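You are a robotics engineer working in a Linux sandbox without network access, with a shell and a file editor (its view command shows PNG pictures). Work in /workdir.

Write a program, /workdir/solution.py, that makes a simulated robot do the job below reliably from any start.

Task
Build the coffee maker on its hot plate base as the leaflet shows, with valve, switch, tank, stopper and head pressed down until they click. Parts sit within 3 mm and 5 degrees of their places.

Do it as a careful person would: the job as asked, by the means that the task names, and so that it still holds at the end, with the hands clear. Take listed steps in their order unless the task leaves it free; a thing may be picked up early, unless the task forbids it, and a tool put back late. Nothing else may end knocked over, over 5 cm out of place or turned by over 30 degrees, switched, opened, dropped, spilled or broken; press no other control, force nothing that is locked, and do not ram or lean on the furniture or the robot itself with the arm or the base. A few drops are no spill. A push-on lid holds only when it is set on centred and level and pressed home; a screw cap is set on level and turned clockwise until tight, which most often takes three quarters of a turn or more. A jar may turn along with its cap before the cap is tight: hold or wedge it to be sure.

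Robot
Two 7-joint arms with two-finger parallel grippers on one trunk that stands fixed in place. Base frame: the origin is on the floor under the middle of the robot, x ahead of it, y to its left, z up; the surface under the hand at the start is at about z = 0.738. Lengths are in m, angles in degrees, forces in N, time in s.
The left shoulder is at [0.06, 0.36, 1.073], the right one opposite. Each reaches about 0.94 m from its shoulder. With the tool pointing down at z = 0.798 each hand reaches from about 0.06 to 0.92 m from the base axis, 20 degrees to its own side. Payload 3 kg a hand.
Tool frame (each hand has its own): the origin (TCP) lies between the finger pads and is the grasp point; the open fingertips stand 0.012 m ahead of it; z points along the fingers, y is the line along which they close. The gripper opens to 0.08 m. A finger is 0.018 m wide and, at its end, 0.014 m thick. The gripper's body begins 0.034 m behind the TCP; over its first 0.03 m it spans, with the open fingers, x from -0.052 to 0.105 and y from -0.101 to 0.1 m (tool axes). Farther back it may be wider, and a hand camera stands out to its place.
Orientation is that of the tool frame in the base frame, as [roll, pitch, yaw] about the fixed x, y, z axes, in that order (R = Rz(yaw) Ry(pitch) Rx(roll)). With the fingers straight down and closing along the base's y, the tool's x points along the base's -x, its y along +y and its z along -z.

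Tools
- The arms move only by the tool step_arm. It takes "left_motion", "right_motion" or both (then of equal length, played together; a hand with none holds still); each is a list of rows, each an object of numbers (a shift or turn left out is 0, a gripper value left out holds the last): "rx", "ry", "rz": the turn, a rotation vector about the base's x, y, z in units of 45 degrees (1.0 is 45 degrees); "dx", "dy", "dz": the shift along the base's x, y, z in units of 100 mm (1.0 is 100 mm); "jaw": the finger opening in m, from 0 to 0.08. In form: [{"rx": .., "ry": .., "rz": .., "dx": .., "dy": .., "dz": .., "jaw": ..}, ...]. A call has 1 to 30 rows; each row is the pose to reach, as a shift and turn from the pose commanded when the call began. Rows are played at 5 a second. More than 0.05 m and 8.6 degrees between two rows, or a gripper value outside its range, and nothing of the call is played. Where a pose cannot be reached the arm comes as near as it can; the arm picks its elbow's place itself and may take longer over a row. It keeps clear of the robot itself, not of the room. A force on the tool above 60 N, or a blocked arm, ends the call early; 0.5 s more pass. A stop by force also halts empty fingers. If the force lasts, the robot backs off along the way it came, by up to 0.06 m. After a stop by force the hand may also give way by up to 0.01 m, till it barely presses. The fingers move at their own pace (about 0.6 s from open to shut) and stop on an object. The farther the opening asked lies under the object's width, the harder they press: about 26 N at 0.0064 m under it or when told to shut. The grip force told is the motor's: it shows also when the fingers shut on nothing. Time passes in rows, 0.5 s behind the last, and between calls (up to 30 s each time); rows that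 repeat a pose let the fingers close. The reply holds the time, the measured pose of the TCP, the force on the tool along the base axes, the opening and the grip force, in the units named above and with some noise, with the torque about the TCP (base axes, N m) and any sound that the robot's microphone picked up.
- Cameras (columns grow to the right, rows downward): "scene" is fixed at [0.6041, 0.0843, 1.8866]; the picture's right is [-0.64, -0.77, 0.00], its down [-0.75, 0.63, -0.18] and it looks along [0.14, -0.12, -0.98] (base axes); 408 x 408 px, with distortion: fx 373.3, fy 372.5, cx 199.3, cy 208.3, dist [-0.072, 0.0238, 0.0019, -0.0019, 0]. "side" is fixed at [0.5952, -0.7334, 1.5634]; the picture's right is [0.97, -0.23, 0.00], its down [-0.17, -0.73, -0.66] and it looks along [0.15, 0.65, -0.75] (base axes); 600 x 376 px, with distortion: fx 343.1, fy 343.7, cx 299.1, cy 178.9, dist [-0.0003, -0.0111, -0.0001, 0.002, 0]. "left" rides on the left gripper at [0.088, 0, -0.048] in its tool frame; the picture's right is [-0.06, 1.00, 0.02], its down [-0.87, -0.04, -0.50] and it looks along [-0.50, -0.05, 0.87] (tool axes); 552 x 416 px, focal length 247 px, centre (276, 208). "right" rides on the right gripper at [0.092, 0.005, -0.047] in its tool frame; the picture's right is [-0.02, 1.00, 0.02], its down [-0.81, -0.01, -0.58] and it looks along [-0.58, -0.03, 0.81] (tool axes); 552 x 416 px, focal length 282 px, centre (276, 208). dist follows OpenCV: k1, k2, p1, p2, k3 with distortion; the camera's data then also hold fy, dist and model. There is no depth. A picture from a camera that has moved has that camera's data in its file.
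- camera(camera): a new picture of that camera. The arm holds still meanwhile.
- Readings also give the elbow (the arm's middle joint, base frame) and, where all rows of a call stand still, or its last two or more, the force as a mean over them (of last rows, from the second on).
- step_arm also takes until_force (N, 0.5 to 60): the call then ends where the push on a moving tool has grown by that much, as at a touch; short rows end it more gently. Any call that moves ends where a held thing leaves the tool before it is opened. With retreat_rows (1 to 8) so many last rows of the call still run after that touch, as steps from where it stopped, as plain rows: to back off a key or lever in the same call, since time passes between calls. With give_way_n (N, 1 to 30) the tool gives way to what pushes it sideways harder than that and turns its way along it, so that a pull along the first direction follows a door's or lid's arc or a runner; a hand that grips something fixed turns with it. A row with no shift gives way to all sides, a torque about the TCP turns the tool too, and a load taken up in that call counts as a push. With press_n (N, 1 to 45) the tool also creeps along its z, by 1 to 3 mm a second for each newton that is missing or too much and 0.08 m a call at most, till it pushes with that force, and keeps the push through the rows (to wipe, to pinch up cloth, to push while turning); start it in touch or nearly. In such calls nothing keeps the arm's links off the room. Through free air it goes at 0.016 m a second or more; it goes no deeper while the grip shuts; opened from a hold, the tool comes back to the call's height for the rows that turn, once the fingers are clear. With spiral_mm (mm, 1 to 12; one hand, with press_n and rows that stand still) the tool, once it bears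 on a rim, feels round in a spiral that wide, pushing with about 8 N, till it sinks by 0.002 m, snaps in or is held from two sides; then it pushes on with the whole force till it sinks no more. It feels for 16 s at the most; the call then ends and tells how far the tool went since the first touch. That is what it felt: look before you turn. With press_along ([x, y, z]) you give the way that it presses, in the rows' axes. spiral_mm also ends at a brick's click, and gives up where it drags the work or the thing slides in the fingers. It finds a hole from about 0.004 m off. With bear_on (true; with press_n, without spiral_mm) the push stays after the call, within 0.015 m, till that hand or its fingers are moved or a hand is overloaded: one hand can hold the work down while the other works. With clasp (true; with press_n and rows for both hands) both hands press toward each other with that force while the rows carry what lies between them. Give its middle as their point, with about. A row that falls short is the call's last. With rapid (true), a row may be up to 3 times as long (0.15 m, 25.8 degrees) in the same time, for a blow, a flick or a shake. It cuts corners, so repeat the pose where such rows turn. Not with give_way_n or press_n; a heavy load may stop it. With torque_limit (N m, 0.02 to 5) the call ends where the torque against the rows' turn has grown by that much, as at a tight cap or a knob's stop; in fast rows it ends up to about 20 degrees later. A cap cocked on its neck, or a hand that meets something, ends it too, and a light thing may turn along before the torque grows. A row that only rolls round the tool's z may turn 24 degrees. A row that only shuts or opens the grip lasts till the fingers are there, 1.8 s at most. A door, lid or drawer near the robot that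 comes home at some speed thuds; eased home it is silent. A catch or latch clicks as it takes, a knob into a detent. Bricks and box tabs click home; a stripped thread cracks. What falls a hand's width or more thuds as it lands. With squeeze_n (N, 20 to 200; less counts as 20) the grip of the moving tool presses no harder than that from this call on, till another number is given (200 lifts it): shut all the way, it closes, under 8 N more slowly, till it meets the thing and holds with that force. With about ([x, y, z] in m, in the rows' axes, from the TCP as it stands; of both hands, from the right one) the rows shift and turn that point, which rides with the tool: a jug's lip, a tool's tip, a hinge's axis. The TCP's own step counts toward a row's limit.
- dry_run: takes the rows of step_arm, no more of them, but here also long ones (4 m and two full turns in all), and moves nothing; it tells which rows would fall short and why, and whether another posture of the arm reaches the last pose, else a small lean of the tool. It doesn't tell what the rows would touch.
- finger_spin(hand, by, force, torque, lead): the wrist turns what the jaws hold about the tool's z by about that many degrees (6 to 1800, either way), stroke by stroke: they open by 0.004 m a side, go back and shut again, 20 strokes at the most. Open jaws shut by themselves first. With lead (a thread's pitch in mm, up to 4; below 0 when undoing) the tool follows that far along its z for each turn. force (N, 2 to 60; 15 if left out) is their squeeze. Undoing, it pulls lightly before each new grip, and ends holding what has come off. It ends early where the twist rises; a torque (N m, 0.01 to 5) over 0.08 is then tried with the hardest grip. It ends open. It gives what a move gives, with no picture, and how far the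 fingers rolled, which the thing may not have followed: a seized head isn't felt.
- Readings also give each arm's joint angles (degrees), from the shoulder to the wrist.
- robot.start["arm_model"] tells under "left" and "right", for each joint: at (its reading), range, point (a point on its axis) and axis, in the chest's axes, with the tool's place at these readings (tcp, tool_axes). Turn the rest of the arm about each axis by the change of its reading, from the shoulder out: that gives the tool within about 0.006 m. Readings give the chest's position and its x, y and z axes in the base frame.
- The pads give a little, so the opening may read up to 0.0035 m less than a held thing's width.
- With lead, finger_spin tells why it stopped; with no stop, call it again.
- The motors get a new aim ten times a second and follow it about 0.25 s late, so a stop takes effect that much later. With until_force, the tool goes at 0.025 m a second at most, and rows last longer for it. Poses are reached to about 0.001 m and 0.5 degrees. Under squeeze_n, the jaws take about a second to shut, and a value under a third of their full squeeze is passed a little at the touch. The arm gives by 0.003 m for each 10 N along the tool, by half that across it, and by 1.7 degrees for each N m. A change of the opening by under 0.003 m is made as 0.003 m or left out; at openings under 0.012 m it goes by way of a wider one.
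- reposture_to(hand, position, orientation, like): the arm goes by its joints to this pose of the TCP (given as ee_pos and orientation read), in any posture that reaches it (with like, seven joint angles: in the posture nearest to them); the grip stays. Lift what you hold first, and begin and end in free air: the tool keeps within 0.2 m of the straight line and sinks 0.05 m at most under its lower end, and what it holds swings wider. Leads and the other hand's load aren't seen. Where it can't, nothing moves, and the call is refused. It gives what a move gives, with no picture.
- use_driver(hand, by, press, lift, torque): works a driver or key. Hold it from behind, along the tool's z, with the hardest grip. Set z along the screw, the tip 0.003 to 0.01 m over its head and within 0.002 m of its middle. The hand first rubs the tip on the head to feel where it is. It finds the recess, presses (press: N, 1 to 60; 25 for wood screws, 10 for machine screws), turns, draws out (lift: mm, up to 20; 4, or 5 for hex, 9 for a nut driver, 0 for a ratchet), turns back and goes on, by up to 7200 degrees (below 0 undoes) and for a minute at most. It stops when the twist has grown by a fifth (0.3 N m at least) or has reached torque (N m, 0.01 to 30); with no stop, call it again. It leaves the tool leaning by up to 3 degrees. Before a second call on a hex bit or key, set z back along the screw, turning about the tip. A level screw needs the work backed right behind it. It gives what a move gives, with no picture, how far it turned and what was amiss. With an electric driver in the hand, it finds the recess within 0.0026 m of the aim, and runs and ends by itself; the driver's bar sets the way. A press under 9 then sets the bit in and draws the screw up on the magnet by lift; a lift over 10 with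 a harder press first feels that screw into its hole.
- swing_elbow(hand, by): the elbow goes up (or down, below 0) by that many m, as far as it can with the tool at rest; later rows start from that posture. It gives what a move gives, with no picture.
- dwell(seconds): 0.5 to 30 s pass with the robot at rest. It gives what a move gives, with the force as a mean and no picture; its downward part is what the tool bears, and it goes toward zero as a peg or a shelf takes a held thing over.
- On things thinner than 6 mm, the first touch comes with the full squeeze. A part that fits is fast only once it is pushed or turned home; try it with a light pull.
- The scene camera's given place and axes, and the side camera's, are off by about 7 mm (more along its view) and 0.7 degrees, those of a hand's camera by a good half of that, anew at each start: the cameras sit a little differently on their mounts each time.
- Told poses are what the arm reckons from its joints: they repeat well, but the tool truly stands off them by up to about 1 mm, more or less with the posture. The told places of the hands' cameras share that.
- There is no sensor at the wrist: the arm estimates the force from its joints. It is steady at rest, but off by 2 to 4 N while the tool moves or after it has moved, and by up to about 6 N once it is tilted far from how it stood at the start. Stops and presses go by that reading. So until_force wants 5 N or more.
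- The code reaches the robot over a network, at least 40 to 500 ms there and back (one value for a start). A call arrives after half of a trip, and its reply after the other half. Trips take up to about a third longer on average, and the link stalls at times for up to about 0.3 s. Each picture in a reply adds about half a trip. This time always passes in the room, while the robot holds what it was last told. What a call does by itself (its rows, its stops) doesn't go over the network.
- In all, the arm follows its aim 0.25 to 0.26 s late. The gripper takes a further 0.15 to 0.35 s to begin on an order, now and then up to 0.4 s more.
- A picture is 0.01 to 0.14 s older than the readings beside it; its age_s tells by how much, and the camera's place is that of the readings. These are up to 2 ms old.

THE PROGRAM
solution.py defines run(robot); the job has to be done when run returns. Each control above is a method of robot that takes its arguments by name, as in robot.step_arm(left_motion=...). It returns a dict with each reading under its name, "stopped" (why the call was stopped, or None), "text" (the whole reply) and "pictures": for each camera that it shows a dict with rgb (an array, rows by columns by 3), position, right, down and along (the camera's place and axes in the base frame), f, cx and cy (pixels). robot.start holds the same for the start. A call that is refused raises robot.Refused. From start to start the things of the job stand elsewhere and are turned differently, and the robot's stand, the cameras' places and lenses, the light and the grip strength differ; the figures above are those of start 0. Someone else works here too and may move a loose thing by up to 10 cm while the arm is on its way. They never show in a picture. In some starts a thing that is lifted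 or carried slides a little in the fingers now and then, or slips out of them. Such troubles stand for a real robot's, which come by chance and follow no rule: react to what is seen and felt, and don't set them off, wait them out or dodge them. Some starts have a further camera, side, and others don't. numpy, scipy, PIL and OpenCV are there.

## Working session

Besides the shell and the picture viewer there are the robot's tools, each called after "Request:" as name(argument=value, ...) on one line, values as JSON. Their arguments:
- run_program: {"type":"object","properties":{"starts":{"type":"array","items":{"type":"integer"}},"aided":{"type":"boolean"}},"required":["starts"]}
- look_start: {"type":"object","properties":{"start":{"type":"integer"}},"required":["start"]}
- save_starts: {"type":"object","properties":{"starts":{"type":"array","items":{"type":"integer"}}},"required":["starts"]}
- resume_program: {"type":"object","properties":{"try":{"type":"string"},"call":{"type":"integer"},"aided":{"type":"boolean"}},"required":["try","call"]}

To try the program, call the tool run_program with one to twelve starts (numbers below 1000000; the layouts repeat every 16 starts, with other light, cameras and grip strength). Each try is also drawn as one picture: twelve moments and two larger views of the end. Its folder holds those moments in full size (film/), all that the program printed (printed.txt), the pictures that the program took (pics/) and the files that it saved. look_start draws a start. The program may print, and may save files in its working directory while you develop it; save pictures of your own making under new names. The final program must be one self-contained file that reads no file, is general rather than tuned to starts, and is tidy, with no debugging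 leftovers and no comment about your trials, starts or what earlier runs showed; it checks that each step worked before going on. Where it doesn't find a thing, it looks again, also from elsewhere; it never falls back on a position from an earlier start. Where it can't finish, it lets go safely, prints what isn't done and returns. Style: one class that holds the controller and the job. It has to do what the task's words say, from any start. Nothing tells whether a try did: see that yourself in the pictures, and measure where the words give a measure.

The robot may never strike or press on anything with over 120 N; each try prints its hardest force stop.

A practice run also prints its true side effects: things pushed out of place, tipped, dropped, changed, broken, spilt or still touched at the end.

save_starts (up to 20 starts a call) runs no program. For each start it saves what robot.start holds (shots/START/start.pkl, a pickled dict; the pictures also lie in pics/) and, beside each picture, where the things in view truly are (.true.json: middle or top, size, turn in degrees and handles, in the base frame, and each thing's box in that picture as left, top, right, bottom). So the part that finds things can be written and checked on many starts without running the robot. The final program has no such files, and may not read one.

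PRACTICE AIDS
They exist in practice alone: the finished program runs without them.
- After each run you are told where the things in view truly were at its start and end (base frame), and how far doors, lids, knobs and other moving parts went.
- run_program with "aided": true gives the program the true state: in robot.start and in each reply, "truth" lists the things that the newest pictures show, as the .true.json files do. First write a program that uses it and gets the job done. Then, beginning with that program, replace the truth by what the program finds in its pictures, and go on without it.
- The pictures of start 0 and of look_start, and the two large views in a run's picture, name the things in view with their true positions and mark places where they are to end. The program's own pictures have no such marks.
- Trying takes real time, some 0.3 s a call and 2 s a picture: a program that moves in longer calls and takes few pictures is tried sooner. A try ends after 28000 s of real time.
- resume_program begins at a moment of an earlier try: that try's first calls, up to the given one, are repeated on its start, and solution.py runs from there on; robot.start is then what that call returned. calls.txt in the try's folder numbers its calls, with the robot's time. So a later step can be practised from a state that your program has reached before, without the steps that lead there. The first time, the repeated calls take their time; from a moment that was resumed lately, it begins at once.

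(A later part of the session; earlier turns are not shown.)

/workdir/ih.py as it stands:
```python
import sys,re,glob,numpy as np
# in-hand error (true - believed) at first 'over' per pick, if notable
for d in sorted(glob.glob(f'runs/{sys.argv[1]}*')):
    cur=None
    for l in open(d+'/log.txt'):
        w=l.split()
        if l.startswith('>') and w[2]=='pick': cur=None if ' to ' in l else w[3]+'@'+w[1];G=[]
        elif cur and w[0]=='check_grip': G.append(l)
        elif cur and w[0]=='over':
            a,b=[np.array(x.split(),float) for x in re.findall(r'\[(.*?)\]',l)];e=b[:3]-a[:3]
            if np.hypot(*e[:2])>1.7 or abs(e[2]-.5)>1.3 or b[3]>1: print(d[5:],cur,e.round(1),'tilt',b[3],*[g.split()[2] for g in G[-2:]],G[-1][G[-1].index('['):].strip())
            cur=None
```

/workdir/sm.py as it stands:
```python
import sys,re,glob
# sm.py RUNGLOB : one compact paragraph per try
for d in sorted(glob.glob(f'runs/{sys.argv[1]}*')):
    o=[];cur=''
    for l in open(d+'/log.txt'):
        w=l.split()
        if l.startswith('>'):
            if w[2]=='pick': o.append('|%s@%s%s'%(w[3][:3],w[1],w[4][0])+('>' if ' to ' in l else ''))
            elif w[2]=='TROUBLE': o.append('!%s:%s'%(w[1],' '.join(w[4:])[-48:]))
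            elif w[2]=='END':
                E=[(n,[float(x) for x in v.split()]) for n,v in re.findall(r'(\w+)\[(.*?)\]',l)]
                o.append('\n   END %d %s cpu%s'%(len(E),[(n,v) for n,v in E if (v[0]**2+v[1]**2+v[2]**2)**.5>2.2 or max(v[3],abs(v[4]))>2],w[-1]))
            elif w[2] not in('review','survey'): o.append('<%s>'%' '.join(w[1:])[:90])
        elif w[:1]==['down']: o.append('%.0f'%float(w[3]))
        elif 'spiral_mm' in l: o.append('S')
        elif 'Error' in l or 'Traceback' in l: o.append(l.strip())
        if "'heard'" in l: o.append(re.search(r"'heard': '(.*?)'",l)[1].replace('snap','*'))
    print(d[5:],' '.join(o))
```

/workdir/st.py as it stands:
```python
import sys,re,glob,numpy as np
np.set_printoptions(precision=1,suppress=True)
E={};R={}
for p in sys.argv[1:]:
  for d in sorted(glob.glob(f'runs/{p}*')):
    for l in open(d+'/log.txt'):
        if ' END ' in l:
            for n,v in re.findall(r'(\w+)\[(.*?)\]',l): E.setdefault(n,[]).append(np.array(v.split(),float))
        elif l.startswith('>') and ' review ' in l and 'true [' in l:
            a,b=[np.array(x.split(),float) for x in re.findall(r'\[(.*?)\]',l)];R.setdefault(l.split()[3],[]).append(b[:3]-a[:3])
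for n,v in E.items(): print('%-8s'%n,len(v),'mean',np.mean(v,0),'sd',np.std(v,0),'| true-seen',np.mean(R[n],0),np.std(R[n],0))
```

Request:
run_program(starts=[101,111,112,113,114,115], aided=true)

```text
start 101: the program ran to its end; ended at 762 s after 410 calls; force stops 0; side effects: none; picture: runs/018_start101/film.png
truly, at the start (base frame, m): hot plate base middle [0.71, 0.087, 0.754], turned -105.0 degrees; riser tube middle [0.862, 0.109, 0.838], turned -85.0 degrees; steel jug middle [0.857, -0.061, 0.78], turned -90.0 degrees; filter cone middle [0.825, -0.278, 0.762], turned -62.0 degrees; mesh filter middle [0.702, -0.329, 0.76], turned -111.0 degrees; spray arm middle [0.602, -0.144, 0.741], turned -88.0 degrees; top cover middle [0.603, 0.486, 0.747], turned -69.0 degrees; inlet valve middle [0.59, 0.274, 0.753], turned -85.0 degrees; rocker switch middle [0.684, -0.048, 0.748], turned -48.0 degrees; water tank middle [0.771, 0.312, 0.812], turned -98.0 degrees; jug stopper middle [0.73, -0.154, 0.745], turned -95.0 degrees; brew head middle [0.82, 0.477, 0.757], turned -84.0 degrees
truly, at the end (base frame, m): hot plate base middle [0.71, 0.087, 0.754], turned -104.0 degrees; riser tube middle [0.727, 0.153, 0.852], turned -40.0 degrees; steel jug middle [0.695, 0.031, 0.816], turned -105.0 degrees; filter cone middle [0.701, 0.05, 0.913], turned -42.0 degrees; mesh filter middle [0.7, 0.051, 0.915], turned -104.0 degrees; spray arm middle [0.713, 0.099, 0.951], turned -104.0 degrees; top cover middle [0.71, 0.089, 0.969], turned -104.0 degrees; inlet valve middle [0.692, 0.162, 0.768], turned -72.0 degrees; rocker switch middle [0.635, 0.019, 0.765], turned -104.0 degrees; water tank middle [0.727, 0.153, 0.845],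 turned -104.0 degrees; jug stopper middle [0.7, 0.05, 0.867], turned -20.0 degrees; brew head middle [0.71, 0.089, 0.939], turned -104.0 degrees
valve: the valve slipped out
The coffee maker is built.

start 111: the program ran to its end; ended at 686 s after 384 calls; force stops 1, the hardest at 60 N; side effects: none; picture: runs/018_start111/film.png
truly, at the start (base frame, m): hot plate base middle [0.738, -0.037, 0.76], turned -68.0 degrees; riser tube middle [0.892, -0.026, 0.841], turned -94.0 degrees; steel jug middle [0.787, -0.232, 0.785], turned -93.0 degrees; filter cone middle [0.734, -0.427, 0.768], turned -88.0 degrees; mesh filter middle [0.602, -0.372, 0.766], turned -102.0 degrees; spray arm middle [0.607, -0.218, 0.748], turned -104.0 degrees; top cover middle [0.73, 0.404, 0.753], turned -90.0 degrees; inlet valve middle [0.65, 0.18, 0.759], turned -94.0 degrees; rocker switch middle [0.619, -0.12, 0.754], turned -77.0 degrees; water tank middle [0.806, 0.146, 0.816], turned -122.0 degrees; jug stopper middle [0.689, -0.276, 0.751], turned -116.0 degrees; brew head middle [0.917, 0.326, 0.763], turned -94.0 degrees
truly, at the end (base frame, m): hot plate base middle [0.738, -0.037, 0.76], turned -68.0 degrees; riser tube middle [0.714, 0.023, 0.855], turned -10.0 degrees; steel jug middle [0.759, -0.09, 0.82], turned -69.0 degrees; filter cone middle [0.752, -0.072, 0.913], turned -36.0 degrees; mesh filter middle [0.753, -0.072, 0.915], turned -69.0 degrees; spray arm middle [0.734, -0.028, 0.95], turned -69.0 degrees; top cover middle [0.738, -0.036, 0.967], turned -68.0 degrees; inlet valve middle [0.682, 0.011, 0.773], turned -84.0 degrees; rocker switch middle [0.718, -0.133, 0.771], turned -68.0 degrees; water tank middle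 [0.714, 0.023, 0.848], turned -68.0 degrees; jug stopper middle [0.752, -0.072, 0.869], turned -49.0 degrees; brew head middle [0.737, -0.036, 0.938], turned -68.0 degrees
The coffee maker is built.

start 112: the program ran to its end; ended at 677 s after 387 calls; force stops 0; side effects: none; picture: runs/018_start112/film.png
truly, at the start (base frame, m): hot plate base middle [0.697, -0.018, 0.758], turned -119.0 degrees; riser tube middle [0.888, -0.022, 0.838], turned -94.0 degrees; steel jug middle [0.799, -0.245, 0.783], turned -102.0 degrees; filter cone middle [0.679, -0.442, 0.766], turned -107.0 degrees; mesh filter middle [0.793, -0.401, 0.764], turned -62.0 degrees; spray arm middle [0.595, -0.197, 0.746], turned -93.0 degrees; top cover middle [0.684, 0.353, 0.751], turned -107.0 degrees; inlet valve middle [0.646, 0.185, 0.757], turned -94.0 degrees; rocker switch middle [0.741, -0.187, 0.752], turned -115.0 degrees; water tank middle [0.813, 0.187, 0.813], turned -71.0 degrees; jug stopper middle [0.67, -0.276, 0.749], turned -114.0 degrees; brew head middle [0.862, 0.367, 0.761], turned -83.0 degrees
truly, at the end (base frame, m): hot plate base middle [0.696, -0.018, 0.758], turned -119.0 degrees; riser tube middle [0.727, 0.039, 0.852], turned -17.0 degrees; steel jug middle [0.669, -0.067, 0.818], turned -119.0 degrees; filter cone middle [0.679, -0.051, 0.91], turned -107.0 degrees; mesh filter middle [0.68, -0.05, 0.912], turned -118.0 degrees; spray arm middle [0.702, -0.008, 0.946], turned -119.0 degrees; top cover middle [0.697, -0.017, 0.963], turned -119.0 degrees; inlet valve middle [0.698, 0.055, 0.771], turned -93.0 degrees; rocker switch middle [0.611, -0.063, 0.769], turned -118.0 degrees; water tank middle [0.727,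 0.039, 0.845], turned -119.0 degrees; jug stopper middle [0.678, -0.05, 0.866], turned -113.0 degrees; brew head middle [0.697, -0.017, 0.935], turned -119.0 degrees
The coffee maker is built.

start 113: the program ran to its end; ended at 863 s after 457 calls; force stops 0; side effects: none; picture: runs/018_start113/film.png
truly, at the start (base frame, m): hot plate base middle [0.701, 0.149, 0.76], turned -69.0 degrees; riser tube middle [0.877, 0.176, 0.842], turned -82.0 degrees; steel jug middle [0.801, -0.027, 0.786], turned -68.0 degrees; filter cone middle [0.817, -0.235, 0.768], turned -110.0 degrees; mesh filter middle [0.697, -0.259, 0.766], turned -92.0 degrees; spray arm middle [0.624, -0.059, 0.748], turned -78.0 degrees; top cover middle [0.618, 0.512, 0.753], turned -56.0 degrees; inlet valve middle [0.597, 0.327, 0.759], turned -82.0 degrees; rocker switch middle [0.696, -0.015, 0.754], turned -73.0 degrees; water tank middle [0.756, 0.354, 0.817], turned -77.0 degrees; jug stopper middle [0.717, -0.13, 0.752], turned -88.0 degrees; brew head middle [0.828, 0.538, 0.763], turned -90.0 degrees
truly, at the end (base frame, m): hot plate base middle [0.702, 0.149, 0.76], turned -67.0 degrees; riser tube middle [0.677, 0.21, 0.856], turned -134.0 degrees; steel jug middle [0.725, 0.094, 0.821], turned -67.0 degrees; filter cone middle [0.717, 0.113, 0.916], turned -40.0 degrees; mesh filter middle [0.717, 0.112, 0.918], turned -67.0 degrees; spray arm middle [0.698, 0.159, 0.953], turned -68.0 degrees; top cover middle [0.701, 0.15, 0.97], turned -67.0 degrees; rocker switch middle [0.683, 0.052, 0.772], turned -67.0 degrees; water tank middle [0.677, 0.21, 0.85], turned -67.0 degrees; jug stopper middle [0.718, 0.113, 0.871], turned 40.0 degrees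; brew head middle [0.702, 0.15, 0.941], turned -67.0 degrees
switch: the switch is not where it was
stopper: stopped in row 6 (right hand): the held thing left the tool; the commanded pose is now the measured one
stopper: the stopper slipped out
cover: it did not go in
The coffee maker is built.

start 114: the program ran to its end; ended at 158 s after 43 calls; force stops 0; side effects: none; picture: runs/018_start114/film.png
truly, at the start (base frame, m): hot plate base middle [0.697, 0.011, 0.752], turned -54.0 degrees; riser tube middle [0.884, -0.006, 0.832], turned -92.0 degrees; steel jug middle [0.891, -0.137, 0.777], turned -79.0 degrees; filter cone middle [0.843, -0.333, 0.76], turned -124.0 degrees; mesh filter middle [0.688, -0.413, 0.758], turned -117.0 degrees; spray arm middle [0.6, -0.225, 0.74], turned -98.0 degrees; top cover middle [0.665, 0.365, 0.746], turned -96.0 degrees; inlet valve middle [0.635, 0.19, 0.752], turned -92.0 degrees; rocker switch middle [0.787, -0.193, 0.747], turned -109.0 degrees; water tank middle [0.81, 0.18, 0.808], turned -85.0 degrees; jug stopper middle [0.699, -0.283, 0.744], turned -83.0 degrees; brew head middle [0.826, 0.364, 0.755], turned -91.0 degrees
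truly, at the end (base frame, m): hot plate base middle [0.697, 0.011, 0.752], turned -54.0 degrees; riser tube middle [0.884, -0.006, 0.832], turned -92.0 degrees; steel jug middle [0.891, -0.137, 0.777], turned -79.0 degrees; filter cone middle [0.843, -0.333, 0.76], turned -124.0 degrees; mesh filter middle [0.688, -0.413, 0.758], turned -117.0 degrees; spray arm middle [0.6, -0.225, 0.74], turned -98.0 degrees; top cover middle [0.665, 0.365, 0.746], turned -96.0 degrees; inlet valve middle [0.635, 0.19, 0.752], turned -92.0 degrees; rocker switch middle [0.757, -0.275, 0.744], turned -109.0 degrees; water tank middle [0.81, 0.18, 0.808], turned -85.0 degrees; jug stopper middle [0.699, -0.283, 0.744], turned -83.0 degrees; brew head middle [0.826, 0.364, 0.755], turned -91.0 degrees
switch: the switch is not where it was
switch: there is no way to take it
switch: there is no way to take it
switch: there is no way to take it
switch: there is no way to take it
switch: there is no way to take it
switch: there is no way to take it
switch: there is no way to take it
Stopped: the switch could not be put in
Not done: switch, valve, tube, tank, jug, stopper, head, cone, mesh, arm, cover

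start 115: the program ran to its end; ended at 1565 s after 1022 calls; force stops 0; side effects: none; picture: runs/018_start115/film.png
truly, at the start (base frame, m): hot plate base middle [0.691, -0.07, 0.757], turned -103.0 degrees; riser tube middle [0.87, -0.08, 0.838], turned -97.0 degrees; steel jug middle [0.743, -0.284, 0.783], turned -98.0 degrees; filter cone middle [0.763, -0.432, 0.765], turned -103.0 degrees; mesh filter middle [0.605, -0.449, 0.763], turned -113.0 degrees; spray arm middle [0.556, -0.296, 0.745], turned -95.0 degrees; top cover middle [0.703, 0.303, 0.751], turned -107.0 degrees; inlet valve middle [0.64, 0.139, 0.757], turned -97.0 degrees; rocker switch middle [0.681, -0.232, 0.752], turned -130.0 degrees; water tank middle [0.795, 0.138, 0.813], turned -110.0 degrees; jug stopper middle [0.655, -0.312, 0.749], turned -117.0 degrees; brew head middle [0.932, 0.293, 0.76], turned -59.0 degrees
truly, at the end (base frame, m): hot plate base middle [0.69, -0.071, 0.757], turned -103.0 degrees; riser tube middle [0.704, -0.008, 0.852], turned -124.0 degrees; steel jug middle [0.68, -0.127, 0.817], turned -103.0 degrees; filter cone middle [0.683, -0.107, 0.91], turned -85.0 degrees; mesh filter middle [0.683, -0.106, 0.912], turned -103.0 degrees; spray arm middle [0.693, -0.06, 0.946], turned -102.0 degrees; top cover middle [0.691, -0.07, 0.963], turned -103.0 degrees; inlet valve middle [0.671, 0.0, 0.771], turned -114.0 degrees; rocker switch middle [0.62, -0.138, 0.769], turned -103.0 degrees; water tank middle [0.704, -0.008, 0.845], turned -103.0 degrees; jug stopper middle [0.685, -0.108, 0.865], turned 5.0 degrees; brew head middle [0.69, -0.07, 0.934], turned -103.0 degrees
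arm: it does not go over the tube
arm: it does not go over the tube
arm: it does not go over the tube
arm: it does not go over the tube
arm: it does not go over the tube
The coffee maker is built.
```

```bash
cd /workdir && export OMP_NUM_THREADS=1 && python3 sm.py 018; python3 st.py 018; python3 ih.py 018; wc -l src/*.py
```

```text
018_start101 |swi@32r 2 * |val@63l !75:the valve slipped out |val@81l 6 * |tub@129l 0 |tan@154l 176 2 * |jug@189r -1 <216 nudge jug> |sto@235r 1 * |hea@264l 1 * |con@297r 1 |mes@325r 1 |arm@350l 0 0 |cov@380l 0 
   END 11 [('mesh', [-2.1, -1.0, -0.1, 0.0, 0.0])] cpu87
018_start111 |swi@32r 2 * |val@60l 11 * |tub@105r -0 |tan@132l 169 2 * |jug@167r 2 |sto@195r 1 * |hea@223l 1 * |con@254r 0 |mes@282r -0 |arm@307r 1 1 <333 nudge arm> |cov@354l 0 
   END 11 [] cpu93
018_start112 |jug@32r> |swi@51r 15 S * 0 |val@79l 9 * |tub@124r -0 |tan@151l 168 2 * |jug@189r 0 |sto@216r 1 * |hea@244l 1 * |con@277r 0 |mes@304r 0 |arm@329r 0 0 |cov@355l 0 
   END 11 [('mesh', [-2.0, 1.5, -0.4, 0.0, 1.0])] cpu91
018_start113 |swi@32l !36:the switch is not where it was |swi@44l 15 S * 1 |val@74l 6 * |tub@104l -0 |tan@129l 171 1 * |jug@165r -1 <192 nudge jug> |sto@213r !226:tool; the commanded pose is now the measured one |sto@232r 1 * <264 nudge stopper> |hea@285l 2 * |con@313r 1 |mes@340r> |mes@359l 0 |arm@387l 1 1 |cov@413l 7 S 7 !436:it did not go in 0 
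   END 11 [('valve', [-1.8, 2.5, -0.3, 1.0, 0.0])] cpu115
018_start114 |swi@32r !34:the switch is not where it was !40:there is no way to take it !40:there is no way to take it !40:there is no way to take it !40:there is no way to take it !40:there is no way to take it !40:there is no way to take it !40:there is no way to take it 
   END 0 [] cpu79
018_start115 |jug@32r> |swi@51r 15 S * 1 |val@79l 11 * |tub@124r -0 |tan@151l 168 2 * |jug@211r 0 <236 nudge jug> |sto@255r 1 * |hea@285l> |hea@306l -0 * |con@337r 1 |mes@364r -0 |arm@389r 8 8 8 7 8 8 8 8 7 9 9 8 8 8 7 8 8 9 8 !500:it does not go over the tube 8 8 8 8 8 8 8 8 8 9 8 8 8 8 8 8 8 9 8 !601:it does not go over the tube |arm@611r 8 8 8 7 8 8 8 8 7 8 8 8 8 9 7 8 8 9 8 !721:it does not go over the tube 8 8 8 8 8 8 8 8 8 9 7 8 8 8 8 8 8 9 8 !823:it does not go over the tube |arm@833r 8 8 8 7 8 8 8 8 8 8 8 8 9 8 8 8 8 9 9 !944:it does not go over the tube 8 8 0 0 <971 nudge arm> |cov@990l 0 
   END 11 [('jug', [-0.2, 2.9, -0.1, 0.0, 0.0]), ('stopper', [-0.6, 3.5, -0.8, 0.0, 0.0]), ('mesh', [-2.1, 1.1, 0.5, 0.0, 0.0])] cpu111
switch   5 mean [-0.1 -0.   0.2  0.   0.2] sd [0.3 0.7 0.6 0.  0.4] | true-seen [ 0.   0.1 -0.3] [0.5 0.6 0.3]
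valve    5 mean [-0.6  0.4 -0.6  0.2  0. ] sd [0.7 1.1 0.4 0.4 0. ] | true-seen [0.2 0.4 0.3] [0.3 0.3 0.7]
tube     5 mean [ 0.1  0.1 -0.2  0.   0. ] sd [0.5 0.5 0.4 0.  0. ] | true-seen [0.2 1.1 0.1] [0.5 0.6 0.4]
tank     5 mean [-0.1  0.3  0.   0.   0. ] sd [0.4 0.6 0.5 0.  0. ] | true-seen [ 0.   0.7 -0.4] [1.1 1.1 0.7]
jug      5 mean [-0.3  0.3 -0.3  0.  -0.4] sd [1.  1.4 0.2 0.  0.5] | true-seen [-0.1  0.3 -0.6] [0.5 1.2 0.5]
stopper  5 mean [-0.4  0.6 -0.5  0.   0. ] sd [0.7 1.5 0.3 0.  0. ] | true-seen [-0.6  0.5  0.1] [0.6 1.7 0.2]
head     5 mean [-0.1  0.1  0.1  0.   0. ] sd [0.4 0.4 0.3 0.  0. ] | true-seen [-0.6  0.2  0.3] [0.3 1.3 0.3]
cone     5 mean [-0.6  0.4  0.   0.   0. ] sd [0.6 0.6 0.4 0.  0. ] | true-seen [-0.3 -0.2 -0.3] [0.4 0.4 0.1]
mesh     5 mean [-0.9  0.4  0.   0.   0. ] sd [1.4 1.  0.4 0.  0.6] | true-seen [-0.8  0.6 -0.6] [0.6 0.5 0.4]
arm      5 mean [ 0.3  0.1  0.3  1.  -0.2] sd [0.8 0.3 0.4 0.  0.7] | true-seen [-0.4  0.7 -0.4] [0.4 0.4 0.4]
cover    5 mean [-0.2  0.1 -0.   0.   0. ] sd [0.3 0.5 0.4 0.  0. ] | true-seen [-0.1  0.1 -0.3] [0.5 0.4 0.5]
018_start101 switch@32 [ 0.8  2.5 -0.3] tilt 0.0 0.83 0.88 [2.4 -0.1 -1.5 0.2 7.5 -0.1]
018_start101 valve@81 [ 0.1 -0.3  0.2] tilt 3.0 1.00 1.00 [0.9 -0.0 -0.6 -0.0 0.3 -0.0]
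018_start101 stopper@235 [-0.4 -1.  -0.8] tilt 0.0 0.81 0.81 [-0.2 -0.1 0.7 0.1 0.7 -0.0]
018_start101 mesh@325 [-1.7 -0.3 -0.5] tilt 0.0 0.88 0.89 [0.1 -0.1 0.5 0.2 -0.1 -0.1]
018_start101 arm@350 [-0.1  0.1  2.5] tilt 2.0 0.91 1.00 [1.7 0.0 -1.4 -0.1 1.2 0.5]
018_start111 valve@60 [-0.2 -0.1 -0.4] tilt 4.0 1.00 1.00 [0.8 -0.0 -0.6 0.0 0.8 0.0]
018_start111 jug@167 [-0.5 -0.6 -2.2] tilt 1.0 0.63 0.79 [0.5 -0.0 -1.7 0.1 -1.2 -0.1]
018_start111 arm@307 [-0.6 -0.1 -1.2] tilt 1.0 0.99 0.98 [0.0 0.0 -0.0 0.0 0.1 0.1]
018_start112 switch@51 [-1.8 -0.2 -0.9] tilt 1.0 0.97 0.98 [0.5 0.1 -0.7 -0.2 2.6 0.2]
018_start112 valve@79 [ 0.4 -0.7  0. ] tilt 3.0 1.00 1.00 [0.5 -0.0 -0.3 -0.1 -0.3 -0.0]
018_start112 tank@151 [-0.6  1.8 -0.7] tilt 0.0 1.00 1.00 [-0.4 -0.1 -0.0 0.2 0.1 -0.0]
018_start112 jug@189 [-0.9 -0.2 -0.9] tilt 0.0 0.68 0.69 [0.8 0.0 -1.4 -0.1 -1.3 0.0]
018_start112 mesh@304 [-1.8  1.1 -0.4] tilt 0.0 0.92 0.92 [-0.0 0.0 -0.1 -0.1 -0.2 0.1]
018_start113 valve@74 [0.7 0.9 0.7] tilt 3.0 1.00 1.00 [0.6 -0.0 -0.3 -0.0 0.1 -0.0]
018_start113 tube@104 [-0.1  2.1  0.6] tilt 0.0 1.00 1.00 [0.0 0.0 -0.0 0.0 0.1 -0.0]
018_start113 jug@165 [-0.5 -1.7  0.9] tilt 1.0 0.77 0.76 [0.1 0.1 -0.8 -0.4 -0.0 0.0]
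018_start113 cover@413 [-1.3 -0.4 -7. ] tilt 0.0 0.95 0.95 [-0.2 -0.0 0.1 0.1 -0.0 0.0]
018_start115 switch@51 [ 0.3  0.6 -0.3] tilt 5.0 0.88 0.92 [0.5 0.0 0.3 0.3 -1.6 -0.2]
018_start115 valve@79 [0.1 0.  0.2] tilt 3.0 1.00 1.00 [0.6 -0.0 -0.3 -0.1 0.3 -0.0]
018_start115 stopper@255 [-0.3  2.4  0.4] tilt 0.0 0.76 0.76 [-0.3 -0.0 0.1 0.1 -0.2 0.0]
018_start115 head@306 [1.  0.7 3.3] tilt 3.0 1.00 1.00 [-0.0 0.0 0.9 -0.2 0.8 -0.0]
018_start115 cone@337 [-0.9  1.  -1.1] tilt 0.0 0.83 0.77 [-0.5 0.1 0.9 0.1 -0.1 -0.1]
018_start115 arm@389 [-3.1  0.3 -0.4] tilt 3.0 0.81 0.96 [1.7 -0.0 -0.7 -0.0 -0.2 0.0]
018_start115 arm@611 [-3.4  0.4  0.7] tilt 3.0 0.91 0.93 [0.5 -0.0 -0.2 0.0 0.1 0.0]
018_start115 arm@833 [-3.1  0.5 -0.1] tilt 2.0 0.87 0.91 [0.5 -0.0 -0.2 -0.0 0.1 -0.1]
018_start115 cover@990 [ 0.5  2.3 -0.4] tilt 0.0 0.91 0.91 [-0.1 -0.0 -0.4 0.1 -0.2 -0.0]
   93 src/a2_consts.py
  132 src/a_shapes.py
  342 src/b_vision.py
  152 src/c_search.py
  377 src/d_motion.py
  441 src/e_job.py
   16 src/survey0.py
 1553 total
```

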